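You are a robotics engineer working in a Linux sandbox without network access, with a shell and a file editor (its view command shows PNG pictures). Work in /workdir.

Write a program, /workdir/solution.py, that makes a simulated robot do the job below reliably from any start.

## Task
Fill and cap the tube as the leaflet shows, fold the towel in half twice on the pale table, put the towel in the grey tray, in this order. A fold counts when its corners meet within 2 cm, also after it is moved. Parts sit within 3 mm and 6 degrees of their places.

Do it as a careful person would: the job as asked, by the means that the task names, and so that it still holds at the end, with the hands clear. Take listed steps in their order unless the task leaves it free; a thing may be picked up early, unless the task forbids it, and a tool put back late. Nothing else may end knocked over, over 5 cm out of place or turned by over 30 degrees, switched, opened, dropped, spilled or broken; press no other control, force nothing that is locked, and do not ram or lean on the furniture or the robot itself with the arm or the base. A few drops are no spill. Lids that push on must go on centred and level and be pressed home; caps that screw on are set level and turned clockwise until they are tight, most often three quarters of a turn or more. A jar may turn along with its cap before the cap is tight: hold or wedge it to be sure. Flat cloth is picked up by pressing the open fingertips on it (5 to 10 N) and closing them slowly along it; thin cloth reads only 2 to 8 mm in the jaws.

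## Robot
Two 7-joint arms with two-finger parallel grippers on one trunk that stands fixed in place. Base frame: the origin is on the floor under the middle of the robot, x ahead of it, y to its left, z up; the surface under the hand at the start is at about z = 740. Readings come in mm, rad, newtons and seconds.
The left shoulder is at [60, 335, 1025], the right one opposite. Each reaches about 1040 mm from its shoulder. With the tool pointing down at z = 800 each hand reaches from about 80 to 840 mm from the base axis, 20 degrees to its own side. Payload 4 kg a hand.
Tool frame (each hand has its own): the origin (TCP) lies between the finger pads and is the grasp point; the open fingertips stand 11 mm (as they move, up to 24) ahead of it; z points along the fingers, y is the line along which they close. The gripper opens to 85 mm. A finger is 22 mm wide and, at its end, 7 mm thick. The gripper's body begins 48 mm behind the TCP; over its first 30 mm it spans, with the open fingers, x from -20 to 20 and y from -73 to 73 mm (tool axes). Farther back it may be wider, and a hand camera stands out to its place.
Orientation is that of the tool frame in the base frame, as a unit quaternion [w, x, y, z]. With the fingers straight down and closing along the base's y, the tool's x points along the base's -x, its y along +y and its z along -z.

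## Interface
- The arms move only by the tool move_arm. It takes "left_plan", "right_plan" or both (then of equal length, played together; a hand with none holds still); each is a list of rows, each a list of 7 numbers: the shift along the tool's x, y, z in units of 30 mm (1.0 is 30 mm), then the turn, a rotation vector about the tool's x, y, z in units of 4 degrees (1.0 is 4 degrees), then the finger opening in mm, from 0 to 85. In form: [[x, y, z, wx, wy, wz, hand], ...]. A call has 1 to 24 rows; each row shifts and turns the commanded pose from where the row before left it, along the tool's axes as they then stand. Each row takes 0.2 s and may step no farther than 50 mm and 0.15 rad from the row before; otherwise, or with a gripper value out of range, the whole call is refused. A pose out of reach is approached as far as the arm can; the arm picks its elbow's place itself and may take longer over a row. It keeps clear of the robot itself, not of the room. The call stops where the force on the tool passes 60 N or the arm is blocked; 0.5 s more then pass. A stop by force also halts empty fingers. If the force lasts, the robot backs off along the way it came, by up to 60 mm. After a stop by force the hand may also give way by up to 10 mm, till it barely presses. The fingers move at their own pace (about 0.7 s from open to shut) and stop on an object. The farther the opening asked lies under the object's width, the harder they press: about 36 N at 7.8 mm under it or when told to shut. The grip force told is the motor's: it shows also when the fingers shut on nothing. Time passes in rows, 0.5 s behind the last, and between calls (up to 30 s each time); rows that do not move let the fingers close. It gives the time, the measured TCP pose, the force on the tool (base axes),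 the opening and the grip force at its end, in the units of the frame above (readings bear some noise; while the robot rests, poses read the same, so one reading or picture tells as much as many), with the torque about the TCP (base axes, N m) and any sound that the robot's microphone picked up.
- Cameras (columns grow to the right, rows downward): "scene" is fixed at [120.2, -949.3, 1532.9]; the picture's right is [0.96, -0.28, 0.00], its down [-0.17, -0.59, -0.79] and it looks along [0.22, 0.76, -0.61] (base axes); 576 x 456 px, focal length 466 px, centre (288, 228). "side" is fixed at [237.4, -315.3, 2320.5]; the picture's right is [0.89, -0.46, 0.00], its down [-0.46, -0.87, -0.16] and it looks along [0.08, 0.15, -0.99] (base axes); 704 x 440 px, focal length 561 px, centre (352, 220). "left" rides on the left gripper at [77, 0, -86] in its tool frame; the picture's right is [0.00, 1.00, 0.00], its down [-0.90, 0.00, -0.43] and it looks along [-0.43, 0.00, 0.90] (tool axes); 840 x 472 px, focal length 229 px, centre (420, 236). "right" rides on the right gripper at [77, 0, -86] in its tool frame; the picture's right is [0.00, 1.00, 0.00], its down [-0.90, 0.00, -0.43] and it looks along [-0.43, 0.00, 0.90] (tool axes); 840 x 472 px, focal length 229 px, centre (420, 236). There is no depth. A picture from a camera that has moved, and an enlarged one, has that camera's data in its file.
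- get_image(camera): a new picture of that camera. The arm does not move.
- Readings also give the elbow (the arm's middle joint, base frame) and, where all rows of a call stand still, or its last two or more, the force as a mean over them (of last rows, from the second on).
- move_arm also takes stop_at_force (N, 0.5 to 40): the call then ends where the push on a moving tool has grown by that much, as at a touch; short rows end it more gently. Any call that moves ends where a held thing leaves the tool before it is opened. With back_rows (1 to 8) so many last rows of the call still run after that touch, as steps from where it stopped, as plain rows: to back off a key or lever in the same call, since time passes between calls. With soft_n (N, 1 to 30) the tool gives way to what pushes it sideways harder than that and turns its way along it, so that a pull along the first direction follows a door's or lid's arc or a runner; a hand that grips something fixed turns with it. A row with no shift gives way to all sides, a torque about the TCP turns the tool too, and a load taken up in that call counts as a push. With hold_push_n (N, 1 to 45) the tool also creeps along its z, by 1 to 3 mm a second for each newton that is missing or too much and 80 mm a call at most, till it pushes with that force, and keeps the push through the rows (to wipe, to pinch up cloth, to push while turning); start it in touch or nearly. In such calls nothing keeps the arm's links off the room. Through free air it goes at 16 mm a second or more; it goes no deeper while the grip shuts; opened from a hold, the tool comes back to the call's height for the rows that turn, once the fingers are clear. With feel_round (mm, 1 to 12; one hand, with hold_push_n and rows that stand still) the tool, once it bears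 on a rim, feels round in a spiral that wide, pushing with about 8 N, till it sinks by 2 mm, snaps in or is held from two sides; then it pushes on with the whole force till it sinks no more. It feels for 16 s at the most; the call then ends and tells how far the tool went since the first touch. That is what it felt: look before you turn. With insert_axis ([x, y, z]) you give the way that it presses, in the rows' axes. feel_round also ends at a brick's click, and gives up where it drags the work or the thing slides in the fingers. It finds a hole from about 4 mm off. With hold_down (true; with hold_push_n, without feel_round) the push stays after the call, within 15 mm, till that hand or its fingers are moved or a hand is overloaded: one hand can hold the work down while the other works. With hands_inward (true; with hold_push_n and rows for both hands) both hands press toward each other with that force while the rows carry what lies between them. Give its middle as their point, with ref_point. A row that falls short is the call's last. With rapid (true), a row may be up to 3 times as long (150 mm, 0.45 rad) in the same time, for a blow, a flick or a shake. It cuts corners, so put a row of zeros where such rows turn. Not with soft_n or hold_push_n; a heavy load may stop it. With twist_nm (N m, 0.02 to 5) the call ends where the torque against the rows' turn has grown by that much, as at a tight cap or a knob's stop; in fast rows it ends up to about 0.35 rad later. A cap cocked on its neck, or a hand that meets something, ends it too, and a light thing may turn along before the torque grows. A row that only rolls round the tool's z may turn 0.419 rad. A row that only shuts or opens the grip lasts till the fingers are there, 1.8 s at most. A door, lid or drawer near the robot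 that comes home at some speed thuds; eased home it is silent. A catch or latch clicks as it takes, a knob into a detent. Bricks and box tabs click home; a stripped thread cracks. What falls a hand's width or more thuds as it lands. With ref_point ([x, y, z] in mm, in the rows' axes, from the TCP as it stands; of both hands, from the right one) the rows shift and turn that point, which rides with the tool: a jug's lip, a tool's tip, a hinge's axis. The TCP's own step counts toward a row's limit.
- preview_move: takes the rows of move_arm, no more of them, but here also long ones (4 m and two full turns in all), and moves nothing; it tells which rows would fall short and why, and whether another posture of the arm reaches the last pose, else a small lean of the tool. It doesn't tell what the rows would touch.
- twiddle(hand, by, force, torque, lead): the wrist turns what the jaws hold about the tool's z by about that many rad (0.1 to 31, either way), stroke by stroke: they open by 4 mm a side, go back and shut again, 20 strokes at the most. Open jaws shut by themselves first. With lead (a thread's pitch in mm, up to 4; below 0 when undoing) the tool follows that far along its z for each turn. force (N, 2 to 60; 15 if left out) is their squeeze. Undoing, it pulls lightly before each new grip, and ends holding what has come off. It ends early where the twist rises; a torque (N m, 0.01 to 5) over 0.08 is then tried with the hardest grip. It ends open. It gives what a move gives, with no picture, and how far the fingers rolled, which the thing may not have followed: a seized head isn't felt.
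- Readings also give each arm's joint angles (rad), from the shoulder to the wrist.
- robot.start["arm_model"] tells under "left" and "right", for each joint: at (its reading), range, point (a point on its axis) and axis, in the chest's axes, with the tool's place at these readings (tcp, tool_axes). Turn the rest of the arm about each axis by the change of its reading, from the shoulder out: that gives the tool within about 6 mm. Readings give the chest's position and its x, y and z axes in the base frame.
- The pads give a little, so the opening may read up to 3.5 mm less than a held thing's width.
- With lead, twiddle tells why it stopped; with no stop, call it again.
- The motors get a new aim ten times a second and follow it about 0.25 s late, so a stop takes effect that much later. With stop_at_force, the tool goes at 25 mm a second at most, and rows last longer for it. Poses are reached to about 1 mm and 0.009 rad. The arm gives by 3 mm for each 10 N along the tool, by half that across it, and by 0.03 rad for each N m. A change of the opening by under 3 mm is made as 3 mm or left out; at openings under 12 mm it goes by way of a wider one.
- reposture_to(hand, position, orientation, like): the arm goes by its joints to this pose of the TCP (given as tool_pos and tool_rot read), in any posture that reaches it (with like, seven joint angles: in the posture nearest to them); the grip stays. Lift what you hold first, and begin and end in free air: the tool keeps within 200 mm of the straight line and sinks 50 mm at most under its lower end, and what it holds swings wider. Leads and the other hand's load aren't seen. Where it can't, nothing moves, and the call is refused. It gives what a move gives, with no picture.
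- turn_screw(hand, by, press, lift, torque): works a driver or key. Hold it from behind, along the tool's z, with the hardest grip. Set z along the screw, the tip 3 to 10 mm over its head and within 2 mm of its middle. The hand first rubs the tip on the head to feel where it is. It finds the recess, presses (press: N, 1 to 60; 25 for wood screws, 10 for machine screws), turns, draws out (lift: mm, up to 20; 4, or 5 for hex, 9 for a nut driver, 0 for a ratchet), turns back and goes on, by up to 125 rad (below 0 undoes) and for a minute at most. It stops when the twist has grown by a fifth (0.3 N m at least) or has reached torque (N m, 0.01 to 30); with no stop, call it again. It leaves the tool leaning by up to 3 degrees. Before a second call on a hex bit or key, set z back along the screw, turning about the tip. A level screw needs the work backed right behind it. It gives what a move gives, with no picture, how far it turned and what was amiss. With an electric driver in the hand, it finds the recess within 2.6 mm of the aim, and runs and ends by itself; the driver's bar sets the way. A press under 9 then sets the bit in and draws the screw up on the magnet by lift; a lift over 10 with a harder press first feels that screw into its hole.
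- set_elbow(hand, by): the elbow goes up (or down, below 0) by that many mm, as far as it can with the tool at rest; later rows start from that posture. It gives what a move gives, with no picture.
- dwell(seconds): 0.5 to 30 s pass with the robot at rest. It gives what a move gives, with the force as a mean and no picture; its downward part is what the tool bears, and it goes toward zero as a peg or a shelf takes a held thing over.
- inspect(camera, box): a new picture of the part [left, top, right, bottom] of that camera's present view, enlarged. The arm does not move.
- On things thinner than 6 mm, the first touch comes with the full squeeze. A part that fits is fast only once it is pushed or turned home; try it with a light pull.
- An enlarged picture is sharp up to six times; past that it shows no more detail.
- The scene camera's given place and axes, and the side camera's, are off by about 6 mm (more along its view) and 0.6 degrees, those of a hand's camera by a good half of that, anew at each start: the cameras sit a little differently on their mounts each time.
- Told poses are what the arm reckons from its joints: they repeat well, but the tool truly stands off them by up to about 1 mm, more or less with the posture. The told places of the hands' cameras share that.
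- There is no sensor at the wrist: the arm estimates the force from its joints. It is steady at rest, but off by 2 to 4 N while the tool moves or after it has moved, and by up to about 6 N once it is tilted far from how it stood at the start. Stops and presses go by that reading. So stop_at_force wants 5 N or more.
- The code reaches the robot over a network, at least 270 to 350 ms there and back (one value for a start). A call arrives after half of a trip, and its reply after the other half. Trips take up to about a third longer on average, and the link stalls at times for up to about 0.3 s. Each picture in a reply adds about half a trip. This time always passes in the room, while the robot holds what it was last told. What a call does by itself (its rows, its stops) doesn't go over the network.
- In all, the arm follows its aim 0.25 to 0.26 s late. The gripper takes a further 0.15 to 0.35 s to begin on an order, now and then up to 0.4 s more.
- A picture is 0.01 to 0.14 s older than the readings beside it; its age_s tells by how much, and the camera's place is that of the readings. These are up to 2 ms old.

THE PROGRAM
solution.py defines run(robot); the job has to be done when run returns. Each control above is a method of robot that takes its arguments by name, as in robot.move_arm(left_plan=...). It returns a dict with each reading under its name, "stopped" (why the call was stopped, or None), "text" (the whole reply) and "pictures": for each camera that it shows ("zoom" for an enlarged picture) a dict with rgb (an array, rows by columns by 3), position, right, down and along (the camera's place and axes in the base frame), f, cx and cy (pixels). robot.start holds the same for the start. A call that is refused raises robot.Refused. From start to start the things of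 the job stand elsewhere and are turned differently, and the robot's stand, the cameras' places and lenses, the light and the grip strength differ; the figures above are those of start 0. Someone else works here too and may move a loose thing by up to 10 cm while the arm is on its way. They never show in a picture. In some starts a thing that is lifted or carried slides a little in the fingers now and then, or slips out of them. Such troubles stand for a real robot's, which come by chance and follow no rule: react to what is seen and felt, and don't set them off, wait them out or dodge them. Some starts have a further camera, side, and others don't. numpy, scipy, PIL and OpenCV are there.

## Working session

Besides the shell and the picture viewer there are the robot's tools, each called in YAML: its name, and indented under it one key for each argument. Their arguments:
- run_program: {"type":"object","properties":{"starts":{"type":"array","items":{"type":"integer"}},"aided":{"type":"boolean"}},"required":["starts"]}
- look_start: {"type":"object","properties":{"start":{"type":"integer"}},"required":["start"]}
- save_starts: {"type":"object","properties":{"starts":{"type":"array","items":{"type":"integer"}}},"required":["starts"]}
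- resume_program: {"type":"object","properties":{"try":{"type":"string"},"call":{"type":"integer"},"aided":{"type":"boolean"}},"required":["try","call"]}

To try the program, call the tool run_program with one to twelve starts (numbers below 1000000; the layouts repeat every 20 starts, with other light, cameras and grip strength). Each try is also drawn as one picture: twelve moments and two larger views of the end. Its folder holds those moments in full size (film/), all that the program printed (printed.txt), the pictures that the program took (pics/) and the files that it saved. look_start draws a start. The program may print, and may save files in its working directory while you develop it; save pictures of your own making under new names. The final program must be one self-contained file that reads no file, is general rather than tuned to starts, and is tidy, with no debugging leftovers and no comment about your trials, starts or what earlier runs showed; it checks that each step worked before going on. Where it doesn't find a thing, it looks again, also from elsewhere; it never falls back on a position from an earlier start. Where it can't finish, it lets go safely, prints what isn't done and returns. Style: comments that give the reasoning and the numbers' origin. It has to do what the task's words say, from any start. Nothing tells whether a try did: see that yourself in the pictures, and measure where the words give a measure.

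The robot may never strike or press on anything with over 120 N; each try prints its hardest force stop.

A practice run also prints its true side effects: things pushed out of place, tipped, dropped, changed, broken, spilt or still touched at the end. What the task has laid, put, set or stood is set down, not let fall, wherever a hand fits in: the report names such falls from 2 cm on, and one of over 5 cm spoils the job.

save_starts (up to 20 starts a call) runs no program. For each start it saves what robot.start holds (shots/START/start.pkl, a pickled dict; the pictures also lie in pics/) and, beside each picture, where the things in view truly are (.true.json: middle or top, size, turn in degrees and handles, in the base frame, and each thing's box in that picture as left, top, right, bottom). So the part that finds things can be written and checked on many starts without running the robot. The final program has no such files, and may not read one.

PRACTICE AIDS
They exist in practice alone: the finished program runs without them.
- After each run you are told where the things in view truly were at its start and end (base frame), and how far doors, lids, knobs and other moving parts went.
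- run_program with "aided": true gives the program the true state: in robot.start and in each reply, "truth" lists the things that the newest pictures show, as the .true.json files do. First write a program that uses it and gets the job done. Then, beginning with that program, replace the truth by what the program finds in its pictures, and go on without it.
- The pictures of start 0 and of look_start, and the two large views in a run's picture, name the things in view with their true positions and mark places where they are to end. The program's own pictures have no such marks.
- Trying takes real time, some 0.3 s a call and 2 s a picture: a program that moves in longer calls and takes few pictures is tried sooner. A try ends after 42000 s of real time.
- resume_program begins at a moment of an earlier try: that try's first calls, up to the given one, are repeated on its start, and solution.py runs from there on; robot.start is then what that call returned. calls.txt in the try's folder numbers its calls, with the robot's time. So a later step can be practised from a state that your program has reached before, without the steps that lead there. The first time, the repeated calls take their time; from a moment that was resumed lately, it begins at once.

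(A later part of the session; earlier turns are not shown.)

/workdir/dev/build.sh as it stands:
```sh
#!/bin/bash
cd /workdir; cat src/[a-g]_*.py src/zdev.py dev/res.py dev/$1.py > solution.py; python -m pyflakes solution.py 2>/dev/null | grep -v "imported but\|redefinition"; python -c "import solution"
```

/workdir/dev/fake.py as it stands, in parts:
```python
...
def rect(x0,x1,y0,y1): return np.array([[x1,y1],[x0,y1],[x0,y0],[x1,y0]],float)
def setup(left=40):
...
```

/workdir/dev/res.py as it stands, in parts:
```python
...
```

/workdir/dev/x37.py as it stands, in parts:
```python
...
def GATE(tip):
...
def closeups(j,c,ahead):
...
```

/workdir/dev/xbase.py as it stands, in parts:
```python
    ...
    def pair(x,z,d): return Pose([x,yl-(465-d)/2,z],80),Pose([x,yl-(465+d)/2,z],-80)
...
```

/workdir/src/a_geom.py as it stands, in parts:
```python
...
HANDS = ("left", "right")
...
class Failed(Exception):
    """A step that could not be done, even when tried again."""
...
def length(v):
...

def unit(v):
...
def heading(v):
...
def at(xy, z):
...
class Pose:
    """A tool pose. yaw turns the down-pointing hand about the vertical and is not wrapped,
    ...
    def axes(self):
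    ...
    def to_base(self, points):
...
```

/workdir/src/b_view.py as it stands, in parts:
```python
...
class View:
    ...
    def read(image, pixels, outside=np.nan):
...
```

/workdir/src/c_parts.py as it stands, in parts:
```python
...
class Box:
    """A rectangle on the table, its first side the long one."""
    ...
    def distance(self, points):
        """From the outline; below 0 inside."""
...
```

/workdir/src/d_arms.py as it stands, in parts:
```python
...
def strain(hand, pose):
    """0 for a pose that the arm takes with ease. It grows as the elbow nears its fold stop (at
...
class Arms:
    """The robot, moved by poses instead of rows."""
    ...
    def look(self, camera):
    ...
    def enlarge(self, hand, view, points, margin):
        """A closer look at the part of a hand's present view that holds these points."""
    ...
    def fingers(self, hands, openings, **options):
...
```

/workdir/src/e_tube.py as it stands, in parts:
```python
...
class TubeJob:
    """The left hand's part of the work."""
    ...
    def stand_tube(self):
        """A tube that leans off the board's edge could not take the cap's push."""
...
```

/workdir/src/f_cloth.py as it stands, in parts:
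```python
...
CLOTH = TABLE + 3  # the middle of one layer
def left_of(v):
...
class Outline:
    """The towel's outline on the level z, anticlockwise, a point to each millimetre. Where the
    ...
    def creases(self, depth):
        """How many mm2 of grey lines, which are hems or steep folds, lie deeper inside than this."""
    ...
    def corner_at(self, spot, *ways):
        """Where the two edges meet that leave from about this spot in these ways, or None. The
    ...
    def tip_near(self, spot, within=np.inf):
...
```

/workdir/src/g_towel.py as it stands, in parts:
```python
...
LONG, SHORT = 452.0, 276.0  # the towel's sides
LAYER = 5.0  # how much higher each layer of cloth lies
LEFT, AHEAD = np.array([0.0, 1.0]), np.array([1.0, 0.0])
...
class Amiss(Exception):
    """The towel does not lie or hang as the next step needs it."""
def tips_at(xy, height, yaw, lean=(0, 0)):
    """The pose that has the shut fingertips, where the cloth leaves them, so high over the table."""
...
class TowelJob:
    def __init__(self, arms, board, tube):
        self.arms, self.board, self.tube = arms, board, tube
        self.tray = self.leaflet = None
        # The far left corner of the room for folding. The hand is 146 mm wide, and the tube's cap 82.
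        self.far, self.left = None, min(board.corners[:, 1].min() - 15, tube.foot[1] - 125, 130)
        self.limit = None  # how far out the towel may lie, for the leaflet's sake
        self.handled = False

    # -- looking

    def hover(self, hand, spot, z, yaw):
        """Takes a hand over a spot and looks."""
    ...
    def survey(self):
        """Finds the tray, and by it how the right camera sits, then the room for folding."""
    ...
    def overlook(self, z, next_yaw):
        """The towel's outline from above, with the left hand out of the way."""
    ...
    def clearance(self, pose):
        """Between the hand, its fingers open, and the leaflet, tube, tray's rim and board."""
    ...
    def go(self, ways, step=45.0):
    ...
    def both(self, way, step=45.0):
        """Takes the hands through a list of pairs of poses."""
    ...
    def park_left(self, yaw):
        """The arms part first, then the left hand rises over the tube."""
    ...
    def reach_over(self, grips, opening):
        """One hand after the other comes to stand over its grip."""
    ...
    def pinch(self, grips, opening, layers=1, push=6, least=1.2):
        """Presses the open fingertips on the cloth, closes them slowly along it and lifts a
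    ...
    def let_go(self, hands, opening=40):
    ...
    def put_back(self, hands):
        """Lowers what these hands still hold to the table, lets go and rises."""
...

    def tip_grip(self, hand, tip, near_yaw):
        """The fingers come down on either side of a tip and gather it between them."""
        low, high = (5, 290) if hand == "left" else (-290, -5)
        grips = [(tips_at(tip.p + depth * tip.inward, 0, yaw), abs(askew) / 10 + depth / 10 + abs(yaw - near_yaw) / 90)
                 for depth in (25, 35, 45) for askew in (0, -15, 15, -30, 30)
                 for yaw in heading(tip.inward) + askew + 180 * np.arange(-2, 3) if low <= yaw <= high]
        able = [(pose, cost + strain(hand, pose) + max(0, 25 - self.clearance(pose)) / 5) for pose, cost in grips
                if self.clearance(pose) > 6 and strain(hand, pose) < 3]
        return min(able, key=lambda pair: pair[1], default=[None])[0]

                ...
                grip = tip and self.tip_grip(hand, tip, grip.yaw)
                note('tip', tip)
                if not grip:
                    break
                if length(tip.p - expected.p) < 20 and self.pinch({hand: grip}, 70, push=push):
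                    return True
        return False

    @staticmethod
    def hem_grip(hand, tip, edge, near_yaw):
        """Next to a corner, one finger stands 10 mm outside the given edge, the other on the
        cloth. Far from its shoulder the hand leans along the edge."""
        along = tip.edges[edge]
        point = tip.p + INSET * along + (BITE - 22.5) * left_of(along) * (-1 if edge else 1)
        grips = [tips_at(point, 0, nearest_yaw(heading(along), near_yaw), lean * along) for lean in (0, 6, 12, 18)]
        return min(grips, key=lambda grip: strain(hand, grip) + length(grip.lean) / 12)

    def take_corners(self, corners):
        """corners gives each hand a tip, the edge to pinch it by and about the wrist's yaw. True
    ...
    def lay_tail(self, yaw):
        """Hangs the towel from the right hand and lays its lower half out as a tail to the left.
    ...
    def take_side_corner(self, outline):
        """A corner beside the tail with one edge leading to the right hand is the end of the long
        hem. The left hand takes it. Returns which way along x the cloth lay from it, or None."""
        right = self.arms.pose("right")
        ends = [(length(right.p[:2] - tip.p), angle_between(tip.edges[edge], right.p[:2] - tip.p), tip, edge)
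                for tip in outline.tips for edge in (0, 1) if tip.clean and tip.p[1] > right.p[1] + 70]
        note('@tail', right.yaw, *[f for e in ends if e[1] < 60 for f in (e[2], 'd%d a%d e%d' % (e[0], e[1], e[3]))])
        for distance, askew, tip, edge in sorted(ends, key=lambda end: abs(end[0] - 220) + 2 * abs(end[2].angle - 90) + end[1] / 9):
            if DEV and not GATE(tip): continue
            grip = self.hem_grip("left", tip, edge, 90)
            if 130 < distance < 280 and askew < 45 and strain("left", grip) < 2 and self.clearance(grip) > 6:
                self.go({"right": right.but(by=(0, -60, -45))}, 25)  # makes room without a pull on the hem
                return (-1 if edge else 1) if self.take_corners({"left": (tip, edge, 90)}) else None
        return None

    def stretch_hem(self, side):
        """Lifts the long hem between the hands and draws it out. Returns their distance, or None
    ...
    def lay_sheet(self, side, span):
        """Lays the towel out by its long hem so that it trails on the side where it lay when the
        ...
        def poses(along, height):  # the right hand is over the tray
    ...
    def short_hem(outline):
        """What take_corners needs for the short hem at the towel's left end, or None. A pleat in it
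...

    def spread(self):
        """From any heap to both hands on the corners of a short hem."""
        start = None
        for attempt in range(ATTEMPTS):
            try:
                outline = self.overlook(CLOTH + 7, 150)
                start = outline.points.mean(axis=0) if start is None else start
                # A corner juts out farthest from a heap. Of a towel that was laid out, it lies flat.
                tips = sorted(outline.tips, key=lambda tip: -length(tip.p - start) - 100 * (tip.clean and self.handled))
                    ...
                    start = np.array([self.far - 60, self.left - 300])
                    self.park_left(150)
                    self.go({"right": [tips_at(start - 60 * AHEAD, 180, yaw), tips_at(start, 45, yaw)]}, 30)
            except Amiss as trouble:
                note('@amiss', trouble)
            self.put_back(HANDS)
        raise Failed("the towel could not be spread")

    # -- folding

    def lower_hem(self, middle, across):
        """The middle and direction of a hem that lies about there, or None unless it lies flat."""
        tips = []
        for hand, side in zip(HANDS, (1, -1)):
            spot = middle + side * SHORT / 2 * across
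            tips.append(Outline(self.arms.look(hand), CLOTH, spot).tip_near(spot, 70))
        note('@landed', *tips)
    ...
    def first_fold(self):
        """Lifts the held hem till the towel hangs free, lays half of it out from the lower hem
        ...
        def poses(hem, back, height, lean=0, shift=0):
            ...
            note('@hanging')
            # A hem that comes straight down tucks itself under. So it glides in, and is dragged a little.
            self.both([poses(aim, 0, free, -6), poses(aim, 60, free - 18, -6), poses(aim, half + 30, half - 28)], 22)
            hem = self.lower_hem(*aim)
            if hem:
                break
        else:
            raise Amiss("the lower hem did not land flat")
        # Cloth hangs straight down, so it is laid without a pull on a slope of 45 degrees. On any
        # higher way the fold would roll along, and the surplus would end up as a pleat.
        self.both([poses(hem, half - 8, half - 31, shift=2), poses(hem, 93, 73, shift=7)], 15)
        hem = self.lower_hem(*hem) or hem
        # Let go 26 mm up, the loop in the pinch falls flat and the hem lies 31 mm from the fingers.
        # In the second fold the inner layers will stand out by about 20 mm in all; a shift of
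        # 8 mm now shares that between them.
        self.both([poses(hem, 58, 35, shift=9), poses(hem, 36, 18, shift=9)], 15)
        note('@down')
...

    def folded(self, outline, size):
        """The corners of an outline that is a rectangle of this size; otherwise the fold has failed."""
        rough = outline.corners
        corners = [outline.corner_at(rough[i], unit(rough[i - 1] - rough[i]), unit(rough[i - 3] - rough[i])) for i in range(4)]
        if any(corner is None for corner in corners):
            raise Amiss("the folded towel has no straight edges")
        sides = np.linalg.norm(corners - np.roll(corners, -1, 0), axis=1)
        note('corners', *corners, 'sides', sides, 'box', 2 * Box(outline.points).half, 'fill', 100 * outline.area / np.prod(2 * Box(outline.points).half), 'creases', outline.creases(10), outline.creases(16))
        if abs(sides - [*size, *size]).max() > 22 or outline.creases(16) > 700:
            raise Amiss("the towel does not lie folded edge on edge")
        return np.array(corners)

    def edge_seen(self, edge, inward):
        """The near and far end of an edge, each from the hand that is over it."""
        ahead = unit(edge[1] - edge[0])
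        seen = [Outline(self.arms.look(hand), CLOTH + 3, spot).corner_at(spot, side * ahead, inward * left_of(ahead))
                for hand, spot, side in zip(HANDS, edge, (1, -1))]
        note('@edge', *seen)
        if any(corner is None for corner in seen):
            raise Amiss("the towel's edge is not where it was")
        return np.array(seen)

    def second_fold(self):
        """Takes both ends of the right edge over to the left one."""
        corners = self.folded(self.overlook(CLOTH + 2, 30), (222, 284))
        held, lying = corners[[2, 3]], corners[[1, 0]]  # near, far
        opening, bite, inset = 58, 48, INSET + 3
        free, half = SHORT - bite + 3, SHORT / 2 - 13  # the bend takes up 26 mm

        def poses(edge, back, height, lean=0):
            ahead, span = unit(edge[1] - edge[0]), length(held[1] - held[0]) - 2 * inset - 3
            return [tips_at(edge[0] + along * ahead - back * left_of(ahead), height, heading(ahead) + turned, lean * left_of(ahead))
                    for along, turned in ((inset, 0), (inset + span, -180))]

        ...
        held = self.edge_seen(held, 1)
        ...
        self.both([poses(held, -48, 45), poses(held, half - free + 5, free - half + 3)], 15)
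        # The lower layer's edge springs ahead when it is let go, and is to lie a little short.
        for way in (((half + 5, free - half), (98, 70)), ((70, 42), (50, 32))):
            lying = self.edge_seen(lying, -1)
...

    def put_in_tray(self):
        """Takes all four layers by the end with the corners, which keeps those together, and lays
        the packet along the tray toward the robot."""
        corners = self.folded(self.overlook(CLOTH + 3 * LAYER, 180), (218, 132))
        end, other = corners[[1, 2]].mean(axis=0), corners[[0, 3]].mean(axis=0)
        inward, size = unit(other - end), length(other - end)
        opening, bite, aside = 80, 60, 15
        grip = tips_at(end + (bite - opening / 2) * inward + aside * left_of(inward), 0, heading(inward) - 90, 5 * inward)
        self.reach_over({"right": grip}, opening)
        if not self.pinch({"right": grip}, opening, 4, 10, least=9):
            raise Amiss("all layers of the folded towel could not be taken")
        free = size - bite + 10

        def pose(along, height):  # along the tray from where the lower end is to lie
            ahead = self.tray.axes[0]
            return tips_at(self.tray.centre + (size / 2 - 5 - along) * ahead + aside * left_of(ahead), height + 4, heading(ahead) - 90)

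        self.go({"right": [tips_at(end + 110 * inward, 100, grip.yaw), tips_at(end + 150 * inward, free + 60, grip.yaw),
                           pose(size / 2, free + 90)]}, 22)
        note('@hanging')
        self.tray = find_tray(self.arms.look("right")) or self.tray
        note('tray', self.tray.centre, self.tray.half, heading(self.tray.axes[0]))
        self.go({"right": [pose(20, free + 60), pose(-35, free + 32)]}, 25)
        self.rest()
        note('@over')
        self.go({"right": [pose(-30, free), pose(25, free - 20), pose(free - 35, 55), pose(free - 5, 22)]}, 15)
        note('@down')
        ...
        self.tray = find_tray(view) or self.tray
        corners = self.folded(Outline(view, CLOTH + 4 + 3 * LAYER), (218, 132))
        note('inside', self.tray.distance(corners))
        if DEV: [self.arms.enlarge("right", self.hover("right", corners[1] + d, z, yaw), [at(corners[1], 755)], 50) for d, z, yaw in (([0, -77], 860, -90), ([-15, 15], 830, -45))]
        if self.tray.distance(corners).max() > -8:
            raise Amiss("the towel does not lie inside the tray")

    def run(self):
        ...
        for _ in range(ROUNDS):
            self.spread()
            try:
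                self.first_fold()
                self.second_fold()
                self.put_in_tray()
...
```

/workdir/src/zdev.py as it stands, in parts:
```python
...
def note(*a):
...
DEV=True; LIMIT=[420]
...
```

```bash
cd /workdir; cp src/g_towel.py dev/g_towel_v037.py; python - <<'E'
import re
p='/workdir/src/g_towel.py'; s=open(p).read()
def between(a,b,new):
    global s
    i=s.index(a); j=s.index(b,i); s=s[:i]+new+s[j:]

s=s.replace('''        self.limit = None  # how far out the towel may lie, for the leaflet's sake
        self.handled = False
''','''        self.limit = None  # how far out the towel may lie, for the leaflet's sake
        self.doubled = False  # whether its layers lie edge on edge, so that a tip holds several corners
        self.lead = None  # where a corner was left lying
''')

between('    def tip_grip(self, hand, tip, near_yaw):','    @staticmethod\n    def hem_grip','''    def tip_grip(self, tip, near_yaw):
        """The right hand's fingers come down on either side of a tip and gather it between them.
        On a doubled towel they both stand on the top layer instead, and close along a hem: across
        the weave the cloth would shear and not rise."""
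        if self.doubled:
            spots = [(tip.p + 45 * along + 25 * side * left_of(along), heading(along) + 90, 0) for along, side in zip(tip.edges, (1, -1))]
        else:
            spots = [(tip.p + depth * tip.inward, heading(tip.inward) + askew, (abs(askew) + depth) / 10)
                     for depth in (25, 35, 45) for askew in (0, -15, 15, -30, 30)]
        grips = [(tips_at(spot, 0, yaw), cost + abs(yaw - near_yaw) / 90)
                 for spot, way, cost in spots for yaw in way + 180 * np.arange(-3, 3) if -290 <= yaw <= -5]
        able = [(pose, cost + strain("right", pose) + max(0, 25 - self.clearance(pose)) / 5) for pose, cost in grips
                if self.clearance(pose) > 6 and strain("right", pose) < 3]
        return min(able, key=lambda pair: pair[1], default=[None])[0]

    def take_tip(self, tips):
        """The right hand takes the first of these tips that it can get at and hold. Returns the
        wrist's yaw against the way in which the cloth leaves the tip."""
        for tip in [tip for tip in tips if self.tip_grip(tip, -70)][:3]:
            grip = self.tip_grip(tip, -70)
            # The wider the fingers start, the more layers they draw up.
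            for opening, push in ((48, 6), (58, 8), (70, 10)) if self.doubled else ((70, 6), (70, 10), (70, 10)):
                self.reach_over({"right": grip}, opening)
                expected, tip = tip, Outline(self.arms.look("right"), CLOTH + 4, tip.p).tip_near(tip.p, 40)
                grip = tip and self.tip_grip(tip, grip.yaw)
                note('tip', tip, opening)
                if not grip:
                    break
                if length(tip.p - expected.p) < 20 and self.pinch({"right": grip}, opening, push=push):
                    return grip.yaw - heading(tip.inward)
        raise Amiss("no tip could be taken")

''')

between('    def spread(self):','    # -- folding','''    def lay_out(self, twist):
        """From a tip in the right hand to a sheet on the table. Failing that, the towel is put
        down so that its lowest point, which has to be a corner, can be taken next."""
        x = self.far - 150
        # The hems land on top of the tail if the cloth leaves the fingers about the way they
        # travel. A turn to either side brings out one neighbouring corner or the other.
        yaws = [yaw for yaw in (np.array([-70, -28, -110, 20, -152, 110]) + twist) % 360 - 360 if -295 < yaw < -15]
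        for yaw in [*yaws, yaws[0]]:
            outline = self.lay_tail(yaw)
            end = outline.points[np.argmax(outline.points[:, 1])]
            self.doubled = end[1] - self.arms.pose("right").p[1] < 160  # from a single corner it would be 250
            note('end', end, end[1] - self.arms.pose("right").p[1])
            if self.doubled:
                self.lead = np.array([x, self.left - 400])
                self.park_left(150)
                self.go({"right": [tips_at(self.lead, 440, yaw), tips_at((x, self.left - 110), 200, yaw), tips_at((x + 50, self.left - 100), 45, yaw)]}, 30)
                return
            side = self.take_side_corner(outline)
            if side and self.lay_sheet(side, self.stretch_hem(side)):
                self.lead = np.array([x, self.left + 60])
                return
            tip = outline.tip_near(end, 30)
            if yaw in yaws[2:] and not side and tip and tip.clean:
                break
        self.lead = end
        self.park_left(150)
        self.go({"right": [tips_at((x + 30, self.left - 330), 180, yaw), tips_at((x + 90, self.left - 330), 45, yaw)]}, 30)

    def spread(self):
        """From any heap to both hands on the corners of a short hem."""
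        for _ in range(ATTEMPTS):
            try:
                outline = self.overlook(CLOTH + 4, 170)
                note('@heap', self.doubled, self.lead, *outline.tips)
                hem = not self.doubled and self.short_hem(outline)
                if hem and self.take_corners(hem):
                    return
                if hem:
                    outline = self.overlook(CLOTH + 4, 170)
                if self.lead is None:  # a corner juts out farthest from a heap
                    tips = sorted(outline.tips, key=lambda tip: -length(tip.p - outline.points.mean(axis=0)))
                else:
                    tips = sorted(outline.tips, key=lambda tip: length(tip.p - self.lead) - 60 * tip.clean)
                self.lead = None
                self.lay_out(self.take_tip(tips))
            except Amiss as trouble:
                note('@amiss', trouble)
            self.put_back(HANDS)
        raise Failed("the towel could not be spread")

''')

between('        # Cloth hangs straight down, so it is laid','    def folded(self','''        # Cloth hangs straight down, so it is laid on a slope of 45 degrees. How high that way
        # runs decides where the fold forms; after that a pull only slides the whole towel.
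        # In the second fold the inner layers will stand out by about 17 mm in all, and a shift
        # of 9 mm now shares that between the two sides.
        self.both([poses(hem, half - 8, half - 31, shift=2), poses(hem, 93, 73, shift=7)], 15)
        hem = self.lower_hem(*hem) or hem
        self.both([poses(hem, 58, 35, shift=9), poses(hem, 36, 17, shift=9)], 15)
        note('@down')
        # The pinched hem is bent back on itself and may stay so. Half open, the fingers brush it flat.
        self.doubled = True
        self.arms.fingers(HANDS, [30])
        note('@opened')
        self.both([poses(hem, 10, 17, -6, 9), poses(hem, -18, 17, -8, 9)], 10)
        self.let_go(HANDS, 45)
        note('@FOLD1')
        if DEV: [self.arms.look(hand) for hand in HANDS]

''')

between('    def folded(self','    def edge_seen','''    def folded(self, outline, size, creases):
        """The corners of an outline that is a smooth rectangle of this size; otherwise the fold has failed."""
        rough = outline.corners
        self.lead = rough[1]  # there the hems end, should it have to be undone
        corners = [outline.corner_at(rough[i], unit(rough[i - 1] - rough[i]), unit(rough[i - 3] - rough[i])) for i in range(4)]
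        if any(corner is None for corner in corners):
            raise Amiss("the folded towel has no straight edges")
        sides = np.linalg.norm(corners - np.roll(corners, -1, 0), axis=1)
        fill = outline.area / np.prod(2 * Box(outline.points).half)
        note('corners', *corners, 'sides', sides, 'box', 2 * Box(outline.points).half, 'fill', 100 * fill, 'creases', outline.creases(10), outline.creases(16))
        if abs(sides - [*size, *size]).max() > 17 or fill < 0.89 or outline.creases(16) > creases:
            raise Amiss("the towel does not lie folded edge on edge")
        return np.array(corners)

''')
s=s.replace("self.folded(self.overlook(CLOTH + 2, 30), (222, 284))","self.folded(self.overlook(CLOTH + 2, 30), (225, 281), 450)")
s=s.replace('''        # The lower layer's edge springs ahead when it is let go, and is to lie a little short.
        for way in (((half + 5, free - half), (98, 70)), ((70, 42), (50, 32))):''','''        # The edge springs 39 mm ahead when it is let go. The way ends with a slight pull, which
        # draws the outer layer tight round the inner one.
        for way in (((half + 5, free - half), (98, 70)), ((66, 42), (36, 32))):''')

between('    def put_in_tray(self):','        self.go({"right": [tips_at(end + 110','''    def put_in_tray(self):
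        """Takes all four layers by the end with the corners, which keeps those together, and lays
        the packet along the tray toward the robot."""
        opening, bite, aside = 84, 66, 15
        for _ in range(3):
            corners = self.folded(self.overlook(CLOTH + 3 * LAYER, 180), PACKET, 700)
            end, other = corners[[1, 2]].mean(axis=0), corners[[0, 3]].mean(axis=0)
            inward, size = unit(other - end), length(other - end)
            # The lean keeps the outer finger on the table, where it gets under the lowest layer.
            grip = tips_at(end + (bite - opening / 2) * inward + aside * left_of(inward), 0, heading(inward) - 90, 13 * inward)
            self.reach_over({"right": grip}, opening)
            seen = Outline(self.arms.look("right"), CLOTH + 2 * LAYER, end).corner_at(corners[1], inward, -left_of(inward))
            note('@seen', seen)
            if seen is not None and length(seen - corners[1]) < 15:
                break
        if not self.pinch({"right": grip}, opening, 4, 10, least=9):
            raise Amiss("all layers of the folded towel could not be taken")
        free = size - bite + 10

        def pose(along, height, lean=0):  # along the tray from where the lower end is to lie
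            ahead = self.tray.axes[0]
            return tips_at(self.tray.centre + (size / 2 - 5 - along) * ahead + aside * left_of(ahead), height + 4, heading(ahead) - 90, lean * ahead)

''')
s=s.replace("pose(free - 35, 55), pose(free - 5, 22)]}, 15)","pose(free - 30, 55), pose(free, 16, 6)]}, 15)")
s=s.replace("corners = self.folded(Outline(view, CLOTH + 4 + 3 * LAYER), (218, 132))\n        note('inside', self.tray.distance(corners))\n        if DEV: [self.arms.enlarge(\"right\", self.hover(\"right\", corners[1] + d, z, yaw), [at(corners[1], 755)], 50) for d, z, yaw in (([0, -77], 860, -90), ([-15, 15], 830, -45))]\n",
 "if DEV: closeups(self, Outline(view, CLOTH + 4 + 3 * LAYER).corners[1])\n        corners = self.folded(Outline(view, CLOTH + 4 + 3 * LAYER), PACKET, 700)\n        note('inside', self.tray.distance(corners))\n")
s=s.replace("LAYER = 5.0  #","PACKET = 222.0, 137.0  # its sides when it is folded twice\nLAYER = 5.0  #")
s=s.replace('''            self.spread()
            try:
                self.first_fold()''','''            self.spread()
            self.lead = None
            try:
                self.first_fold()''')
open(p,'w').write(s)
E
sed -n '/def put_in_tray/,$p' src/g_towel.py; cat dev/fake.py; cat /tmp/t.py
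```

```text
    def put_in_tray(self):
        """Takes all four layers by the end with the corners, which keeps those together, and lays
        the packet along the tray toward the robot."""
        opening, bite, aside = 84, 66, 15
        for _ in range(3):
            corners = self.folded(self.overlook(CLOTH + 3 * LAYER, 180), PACKET, 700)
            end, other = corners[[1, 2]].mean(axis=0), corners[[0, 3]].mean(axis=0)
            inward, size = unit(other - end), length(other - end)
            # The lean keeps the outer finger on the table, where it gets under the lowest layer.
            grip = tips_at(end + (bite - opening / 2) * inward + aside * left_of(inward), 0, heading(inward) - 90, 13 * inward)
            self.reach_over({"right": grip}, opening)
            seen = Outline(self.arms.look("right"), CLOTH + 2 * LAYER, end).corner_at(corners[1], inward, -left_of(inward))
            note('@seen', seen)
            if seen is not None and length(seen - corners[1]) < 15:
                break
        if not self.pinch({"right": grip}, opening, 4, 10, least=9):
            raise Amiss("all layers of the folded towel could not be taken")
        free = size - bite + 10

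        def pose(along, height, lean=0):  # along the tray from where the lower end is to lie
            ahead = self.tray.axes[0]
            return tips_at(self.tray.centre + (size / 2 - 5 - along) * ahead + aside * left_of(ahead), height + 4, heading(ahead) - 90, lean * ahead)

        self.go({"right": [tips_at(end + 110 * inward, 100, grip.yaw), tips_at(end + 150 * inward, free + 60, grip.yaw),
                           pose(size / 2, free + 90)]}, 22)
        note('@hanging')
        self.tray = find_tray(self.arms.look("right")) or self.tray
        note('tray', self.tray.centre, self.tray.half, heading(self.tray.axes[0]))
        self.go({"right": [pose(20, free + 60), pose(-35, free + 32)]}, 25)
        self.rest()
        note('@over')
        self.go({"right": [pose(-30, free), pose(25, free - 20), pose(free - 30, 55), pose(free, 16, 6)]}, 15)
        note('@down')
        self.arms.fingers(["right"], [25, 35, 45, 55])  # slowly, or the top layer would flip back
        self.let_go(["right"], 75)
        note('@TRAY')
        view = self.hover("right", self.tray.centre, 1000, -90)
        self.tray = find_tray(view) or self.tray
        if DEV: closeups(self, Outline(view, CLOTH + 4 + 3 * LAYER).corners[1])
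        corners = self.folded(Outline(view, CLOTH + 4 + 3 * LAYER), PACKET, 700)
        note('inside', self.tray.distance(corners))
        if self.tray.distance(corners).max() > -8:
            raise Amiss("the towel does not lie inside the tray")

    def run(self):
        self.survey()
        for _ in range(ROUNDS):
            self.spread()
            self.lead = None
            try:
                self.first_fold()
                self.second_fold()
                self.put_in_tray()
                return
            except Amiss as trouble:
                note('@AMISS', trouble)
                self.put_back(HANDS)
        raise Failed("the towel could not be folded and laid in the tray")
"""a kinematic stand-in for the robot with a painted towel: catches Python errors and strained poses"""
import sys,os,numpy as np,cv2
sys.path.insert(0,'/workdir'); import solution as S
from scipy.spatial.transform import Rotation as R
class Fake:
    class Refused(Exception): pass
    def __init__(s):
        s.P={'left':np.array([400,260,1070.]),'right':np.array([420,-300,1100.])}
        s.R={'left':S.Pose([0,0,0],90).axes,'right':S.Pose([0,0,0],-90).axes}; s.w={'left':85,'right':85}; s.t=0; s.poly=None; s.held=4.4
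        s.tray=np.array([420,-480]); s.start=s.reply()
    def reply(s,**k):
        r=dict(time_s=s.t,stopped=None,text='',pictures={},truth=[dict(name='towel',own_corners=[[*p,743] for p in (s.poly if s.poly is not None else np.zeros((4,2)))[:4]])])
        for h in s.P:
            x,y,z,w=R.from_matrix(s.R[h]).as_quat()
            r.update({h+'_tool_pos':list(s.P[h]),h+'_tool_rot':[w,x,y,z],h+'_grip_width':max(s.w[h],s.held),h+'_gripper_force':30,h+'_force':[0,0,0],h+'_joint angles':[0.1]*7,h+'_elbow':S.SHOULDER[h]+[0,0,400]})
        r.update(k); return r
    def move_arm(s,**k):
        for h in s.P:
            rows=k.get(h+'_plan',[]); assert len(rows)<=24; worst=0
            for r in rows:
                assert np.linalg.norm(r[:3])*30<=50 and np.linalg.norm(r[3:6])*4<=8.6*(3 if k.get('rapid') else 1) and 0<=r[6]<=85 or k.get('rapid'),r
                s.P[h]=s.P[h]+s.R[h]@np.array(r[:3])*30; s.R[h]=s.R[h]@R.from_rotvec(np.radians(4*np.array(r[3:6]))).as_matrix(); s.w[h]=r[6]
                worst=max(worst,S.strain(h,S.Pose.of(s.P[h],s.R[h],0)))
            if worst>2.5: print('STRAIN',h,round(worst,1),s.P[h].round())
        s.t+=1+0.2*len(k.get('left_plan') or k['right_plan']); return s.reply()
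    def dwell(s,seconds): s.t+=seconds; return s.reply()
    def pic(s,h):
        Rm=s.R[h]; p=dict(position=s.P[h]+Rm@[77,0,-86],right=Rm@[0,1,0],down=Rm@S.unit([-.9,0,-.43]),along=Rm@S.unit([-.43,0,.9]),f=229,cx=420,cy=236,rgb=np.zeros((472,840,3),np.uint8))
        v=S.View(p); q=v.on_level(np.stack(np.meshgrid(np.arange(840)+.5,np.arange(472)+.5),-1),746)[...,:2]
        im=np.zeros((472,840,3),np.uint8)+np.uint8([220,195,150]); im[(abs(q-s.tray)<[160,105]).all(-1)]=(90,90,95)
        m=np.zeros((2000,2000),np.uint8); cv2.fillPoly(m,[np.int32(np.array(s.poly)+1000)],1); i=np.clip(np.int32(q+1000),0,1999)
        im[m[i[...,1],i[...,0]]>0]=(70,170,155); p['rgb']=im; return p
    def get_image(s,camera): return dict(pictures={camera:s.pic(camera)},text='')
    def inspect(s,camera,box): return dict(pictures={'zoom':s.pic(camera)},text='')
def rect(x0,x1,y0,y1): return np.array([[x1,y1],[x0,y1],[x0,y0],[x1,y0]],float)
def setup(left=40):
    os.makedirs('/tmp/fk',exist_ok=True); os.chdir('/tmp/fk')
    f=Fake(); r=f
    if hasattr(S,'Rec'): r=S.REC=S.Rec(f); S.REC.f=sys.stdout; S.LIMIT[0]=1e9
    a=S.Arms(r); a.yaw={'left':90,'right':-90}
    class T: foot=np.array([520,left+130,748.])
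    j=S.TowelJob(a,S.Box(rect(260,570,left+15,left+205)),T); j.tray=S.Box(rect(260,580,-585,-375)); j.far=555; j.limit=585; j.leaflet=np.array([680.,-110]),np.array([1.,0])
    return f,j
exec(open('/workdir/dev/fake.py').read())
f,j=setup(); f.poly=rect(290,566,-380,40)
o=j.overlook(743,180); hem=j.short_hem(o); print(j.take_corners(hem))
f.poly=rect(324,550,-248,28); j.first_fold(); j.second_fold(); j.park_left(90); f.poly=rect(324,550,-108,28)
for n in ('taco','far','lean','ridge'):
    c,ahead=S.packet(j); S.closeups(j,c,ahead); S.variant(j,n,c,ahead)
j.lay_tail(-250); print(f.t)
```

```bash
cd /workdir; python - <<'E'
p='/workdir/src/g_towel.py'; s=open(p).read()
s=s.replace('''The left hand takes it. Returns which way along x the cloth lay from it, or None."""''','''The left hand takes it. Returns which way along x the cloth lay from it, 0 if it
        proved to be a fold, and None if there was no such corner."""''')
s=s.replace('''self.take_corners({"left": (tip, edge, 90)}) else None''','''self.take_corners({"left": (tip, edge, 90)}) else 0''')
s=s.replace("if yaw in yaws[2:] and not side and tip and tip.clean:","if yaw in yaws[2:] and side is None and tip and tip.clean:")
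s=s.replace("            if DEV and not GATE(tip): continue\n","")
open(p,'w').write(s)
E
cat > dev/x38.py <<'E'
def true_corners():
    return np.array([t for t in REC.truth if t['name']=='towel'][0]['own_corners'],float)
def closeups(j,c):
    for d,z,yaw in (([35,-45],860,-45),([0,0],830,-45)):
        v=j.hover("right",c+d,z,yaw); j.arms.enlarge("right",v,[at(c,755)],45)
def job(robot):
    global ROUNDS,ATTEMPTS
    LIMIT[0]=760
    ROUNDS=3; ATTEMPTS=10
    arms=Arms(robot)
    arms.go("right", Pose([400, -400, 1080], -10))
    tj=TubeJob(arms); tj.survey(); tj.stand_tube()
    j=TowelJob(arms,tj.board,tj.tube)
    k=int(abs(true_corners()).sum())%4; n=[0]
    note('K',k)
    if k==0:
        f=j.folded
        def g(*a):
            r=f(*a); n[0]+=1
            if n[0]==1: raise Amiss('forced')
            return r
        j.folded=g
    else:
        f=j.put_in_tray
        def g():
            f(); n[0]+=1
            if n[0]==1: raise Amiss('forced')
        j.put_in_tray=g
    j.run()
E
dev/build.sh x38; cat > /tmp/t.py <<'E'
exec(open('/workdir/dev/fake.py').read())
f,j=setup(); f.poly=rect(290,566,-380,40); S.ATTEMPTS=2
j.spread()
f.poly=rect(324,550,-248,28); j.first_fold(); j.second_fold(); f.poly=rect(324,550,-108,28); f.held=13
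try: j.put_in_tray()
except S.Amiss as e: print('AM',e)
f.held=4.4
f.poly=rect(310,532,-550,-412); j.lead=np.array([310,-412.]); print('---- doubled',j.doubled)
try: j.spread()
except S.Failed as e: print(e)
print('---- tail'); j.doubled=False; j.lead=None; f.poly=np.array([[400,-100],[330,-170],[380,-400],[460,-400],[470,-170.]]); S.ATTEMPTS=1
try: j.spread()
except S.Failed as e: print(e)
print(f.t)
E
python /tmp/t.py 2>&1 | cut -c1-170
```

```text
#2 t2 @heap False None <291,-380 a89 r300/452 C> <566,-380 a89 r457/298 C> <566,40 a90 r294/451 C> <291,40 a90 r454/294 C> | 566,40,0 290,40,0 290,-380,0 566,-380,0
#5 t11 @corner left <289,40 a90 r462/182 C> | 566,40,0 290,40,0 290,-380,0 566,-380,0
#6 t11 @corner right <566,41 a89 r302/434 C> | 566,40,0 290,40,0 290,-380,0 566,-380,0
#11 t21 tip <566,40 a90 r294/447 C> 70
#14 t26 @pinched right | 566,40,0 290,40,0 290,-380,0 566,-380,0 | r 534,8,-7 w4.4/30
#20 t40 end [556.5  42. ] 432.0 tcp[np.float64(405.0), np.float64(-80.00000000000017), np.float64(1030.0)] F[0, 0, 0] w45.0
#20 t40 @tail -70.0 <567,42 a90 r297/313 C> d461 a20 e1 <291,42 a90 r447/298 C> d446 a16 e0 | 566,40,0 290,40,0 290,-380,0 566,-380,0
#26 t55 end [556.5  42. ] 432.0 tcp[np.float64(405.0), np.float64(-80.00000000000021), np.float64(1030.0)] F[0, 0, 0] w45.0
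#26 t55 @tail -28.0 <567,42 a90 r297/313 C> d461 a20 e1 <291,42 a90 r447/298 C> d446 a16 e0 | 566,40,0 290,40,0 290,-380,0 566,-380,0
#32 t70 end [556.5  42. ] 432.0 tcp[np.float64(405.0), np.float64(-80.00000000000021), np.float64(1030.0)] F[0, 0, 0] w45.0
#32 t70 @tail -110.0 <567,42 a90 r297/313 C> d461 a20 e1 <291,42 a90 r447/298 C> d446 a16 e0 | 566,40,0 290,40,0 290,-380,0 566,-380,0
#39 t83 @heap False [556.5  42. ] <291,-380 a89 r300/452 C> <566,-380 a89 r457/298 C> <566,40 a90 r294/451 C> <291,40 a90 r454/294 C> | 566,40,0 290,40,0 290,-380,0 566,-
#42 t90 @corner left <289,40 a90 r462/182 C> | 566,40,0 290,40,0 290,-380,0 566,-380,0
#43 t90 @corner right <566,41 a89 r302/434 C> | 566,40,0 290,40,0 290,-380,0 566,-380,0
#48 t100 tip <566,40 a90 r294/447 C> 70
#51 t106 @pinched right | 566,40,0 290,40,0 290,-380,0 566,-380,0 | r 534,8,-7 w4.4/30
#57 t120 end [556.5  42. ] 432.0 tcp[np.float64(405.0), np.float64(-80.0000000000004), np.float64(1030.0)] F[0, 0, 0] w45.0
#57 t120 @tail -70.0 <567,42 a90 r297/313 C> d461 a20 e1 <291,42 a90 r447/298 C> d446 a16 e0 | 566,40,0 290,40,0 290,-380,0 566,-380,0
#63 t135 end [556.5  42. ] 432.0 tcp[np.float64(405.0), np.float64(-80.00000000000043), np.float64(1030.0)] F[0, 0, 0] w45.0
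#63 t135 @tail -28.0 <567,42 a90 r297/313 C> d461 a20 e1 <291,42 a90 r447/298 C> d446 a16 e0 | 566,40,0 290,40,0 290,-380,0 566,-380,0
#69 t150 end [556.5  42. ] 432.0 tcp[np.float64(405.0), np.float64(-80.00000000000043), np.float64(1030.0)] F[0, 0, 0] w45.0
#69 t150 @tail -110.0 <567,42 a90 r297/313 C> d461 a20 e1 <291,42 a90 r447/298 C> d446 a16 e0 | 566,40,0 290,40,0 290,-380,0 566,-380,0
Traceback (most recent call last):
  File "/tmp/t.py", line 3, in <module>
    j.spread()
    ~~~~~~~~^^
  File "/workdir/solution.py", line 1642, in spread
    raise Failed("the towel could not be spread")
solution.Failed: the towel could not be spread
```

```bash
cd /workdir; sed -i "s/note('end', end,/note('tailend', end,/" src/g_towel.py; dev/build.sh x38; python - <<'E' 2>&1 | cut -c1-170
exec(open('/workdir/dev/fake.py').read())
f,j=setup(); f.poly=rect(290,566,-380,40)
hem=j.short_hem(j.overlook(743,180))
for h,c in hem.items():
    g=j.hem_grip(h,*c); print(h,g.p,g.yaw,g.lean,j.clearance(g))
    P=g.to_base(S.HAND_SHAPE); print(np.maximum(np.linalg.norm(P[:, :2] - j.tube.foot[:2], axis=1) - 41, P[:,2] - 960).min() - 10, np.maximum(j.board.distance(P), P[:,2] - S.BOARD - 4).min() + 10)
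E
sed -i 's/f.poly=rect(290,566,-380,40); S.ATT/f.poly=rect(290,566,-380,15); S.ATT/' /tmp/t.py; python /tmp/t.py 2>&1 | cut -c1-150
```

```text
left [303.93208515  28.5        764.15180031] 180.0 [0. 0.] 2.1518003075517527
107.46255362767133 2.1518003075517527
right [552.22215012  28.5        764.15180031] -180.0 [-0. -0.] 2.1518003075517527
18.58182919089606 2.1518003075517527
#2 t2 @heap False None <291,-380 a89 r300/425 C> <566,-380 a89 r430/299 C> <566,15 a90 r294/425 C> <291,15 a90 r428/293 C> | 566,15,0 290,15,0 290,-38
#5 t11 @corner left <289,15 a90 r432/182 C> | 566,15,0 290,15,0 290,-380,0 566,-380,0
#6 t11 @corner right <566,16 a89 r301/427 C> | 566,15,0 290,15,0 290,-380,0 566,-380,0
#9 t15 @pinched left right | 566,15,0 290,15,0 290,-380,0 566,-380,0 | l 304,3,-1 w4.4/30 r 551,3,-1 w4.4/30
#13 t25 @hanging | 550,28,0 324,28,0 324,-248,0 550,-248,0 | l 297,13,435 w4.4/30 r 297,-233,435 w4.4/30
#16 t30 @landed <322,30 a90 r222/243 C> <322,-246 a90 r245/294 C> | 550,28,0 324,28,0 324,-248,0 550,-248,0
#19 t34 @landed <323,30 a90 r164/245 C> <323,-246 a90 r246/298 C> | 550,28,0 324,28,0 324,-248,0 550,-248,0
#20 t36 @down | 550,28,0 324,28,0 324,-248,0 550,-248,0 | l 359,24,14 w4.4/30 r 359,-222,14 w4.4/30
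#21 t37 @opened | 550,28,0 324,28,0 324,-248,0 550,-248,0 | 
#24 t42 @FOLD1 | 550,28,0 324,28,0 324,-248,0 550,-248,0
#30 t54 corners [550.4  28. ] [323.9  28. ] [ 324.7 -248.1] [ 550.8 -247.9] sides [226.6 276.1 226.1 275.9] box [276. 227.] fill 99.6 creases 0 0
#34 t61 @edge [ 324.8 -247.1] [ 550.  -247.2] | 550,28,0 324,28,0 324,-248,0 550,-248,0
#37 t66 @pinched left right | 550,28,0 324,28,0 324,-248,0 550,-248,0 | l 343,-231,-1 w4.4/30 r 529,-231,-1 w4.4/30
#38 t68 @lifted left right | 550,28,0 324,28,0 324,-248,0 550,-248,0 | l 343,-231,34 w4.4/30 r 529,-231,34 w4.4/30
#41 t70 @edge [324.  28.] [551.  28.] | 550,28,0 324,28,0 324,-248,0 550,-248,0
#44 t73 @edge [325.  28.] [550.  28.] | 550,28,0 324,28,0 324,-248,0 550,-248,0
#45 t75 @down | 550,28,0 324,28,0 324,-248,0 550,-248,0 | l 343,-8,29 w4.4/30 r 529,-8,29 w4.4/30
#47 t78 @FOLD2 | 550,28,0 324,28,0 324,-248,0 550,-248,0 MAX 357
#51 t91 corners [547.  26.] [327.7  26. ] [ 328.5 -106. ] [ 547. -106.] sides [219.3 132.  218.6 132. ] box [219.5 132. ] fill 99.7 creases 0 0
#53 t93 @seen [325.  29.] | 550,28,0 324,28,0 324,-108,0 550,-108,0
#56 t99 @pinched right | 550,28,0 324,28,0 324,-108,0 550,-108,0 | r 347,-25,-4 w13.0/30
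#57 t100 @lifted right | 550,28,0 324,28,0 324,-108,0 550,-108,0 | r 347,-25,31 w13.0/30
#59 t108 @hanging | 550,28,0 324,28,0 324,-108,0 550,-108,0 | l 400,260,303 w70.0/30 r 415,-465,254 w13.0/30
#60 t108 tray [ 419.5 -473.5] [148.5  96.5] -0.0
#62 t112 @over | 550,28,0 324,28,0 324,-108,0 550,-108,0
#63 t117 @down | 550,28,0 324,28,0 324,-108,0 550,-108,0 | l 400,260,303 w70.0/30 r 359,-458,17 w13.0/30
#66 t122 @TRAY | 550,28,0 324,28,0 324,-108,0 550,-108,0 MAX 264
AM the folded towel has no straight edges
---- doubled True
#78 t137 @heap True [ 310. -412.] <310,-551 a90 r238/150 C> <533,-551 a90 r150/237 C> <533,-411 a90 r238/149 C> <310,-411 a90 r151/237 C> | 532,-412,0
#80 t139 tip <310,-411 a90 r149/237 C> 48
#83 t144 @pinched right | 532,-412,0 310,-412,0 310,-550,0 532,-550,0 | r 355,-436,-2 w4.4/30
#89 t159 tailend [ 406.2 -413. ] -23.0
#99 t178 @heap True [ 405. -360.] <310,-551 a90 r238/150 C> <533,-551 a90 r150/237 C> <533,-411 a90 r238/149 C> <310,-411 a90 r151/237 C> | 532,-412,0
#101 t180 tip <310,-411 a90 r149/237 C> 48
#104 t185 @pinched right | 532,-412,0 310,-412,0 310,-550,0 532,-550,0 | r 355,-436,-2 w4.4/30
#110 t200 tailend [ 406.2 -413. ] -23.0
the towel could not be spread
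---- tail
#118 t216 @heap False None <379,-399 a99 r87/268 C> <463,-399 a87 r283/85 C> <401,-100 a89 r109/111 C> <332,-170 a122 r253/107> | 400,-100,0 330,-170,
#120 t219 tip <400,-100 a90 r110/109 C> 70
#123 t224 @pinched right | 400,-100,0 330,-170,0 380,-400,0 460,-400,0 | r 400,-125,-7 w4.4/30
#129 t238 tailend [ 400.7 -101.3] 288.7
#129 t238 @tail -70.0 <400,-100 a89 r111/111 C> d290 a45 e0 <400,-100 a89 r111/111 C> d290 a44 e1 | 400,-100,0 330,-170,0 380,-400,0 460,-400,0
#135 t253 tailend [ 400.7 -101.3] 288.7
#135 t253 @tail -28.0 <400,-100 a89 r111/111 C> d290 a45 e0 <400,-100 a89 r111/111 C> d290 a44 e1 | 400,-100,0 330,-170,0 380,-400,0 460,-400,0
#141 t268 tailend [ 400.7 -101.3] 288.7
#141 t268 @tail -110.0 <400,-100 a89 r111/111 C> d290 a45 e0 <400,-100 a89 r111/111 C> d290 a44 e1 | 400,-100,0 330,-170,0 380,-400,0 460,-400,0
the towel could not be spread
277.70000000000005
```

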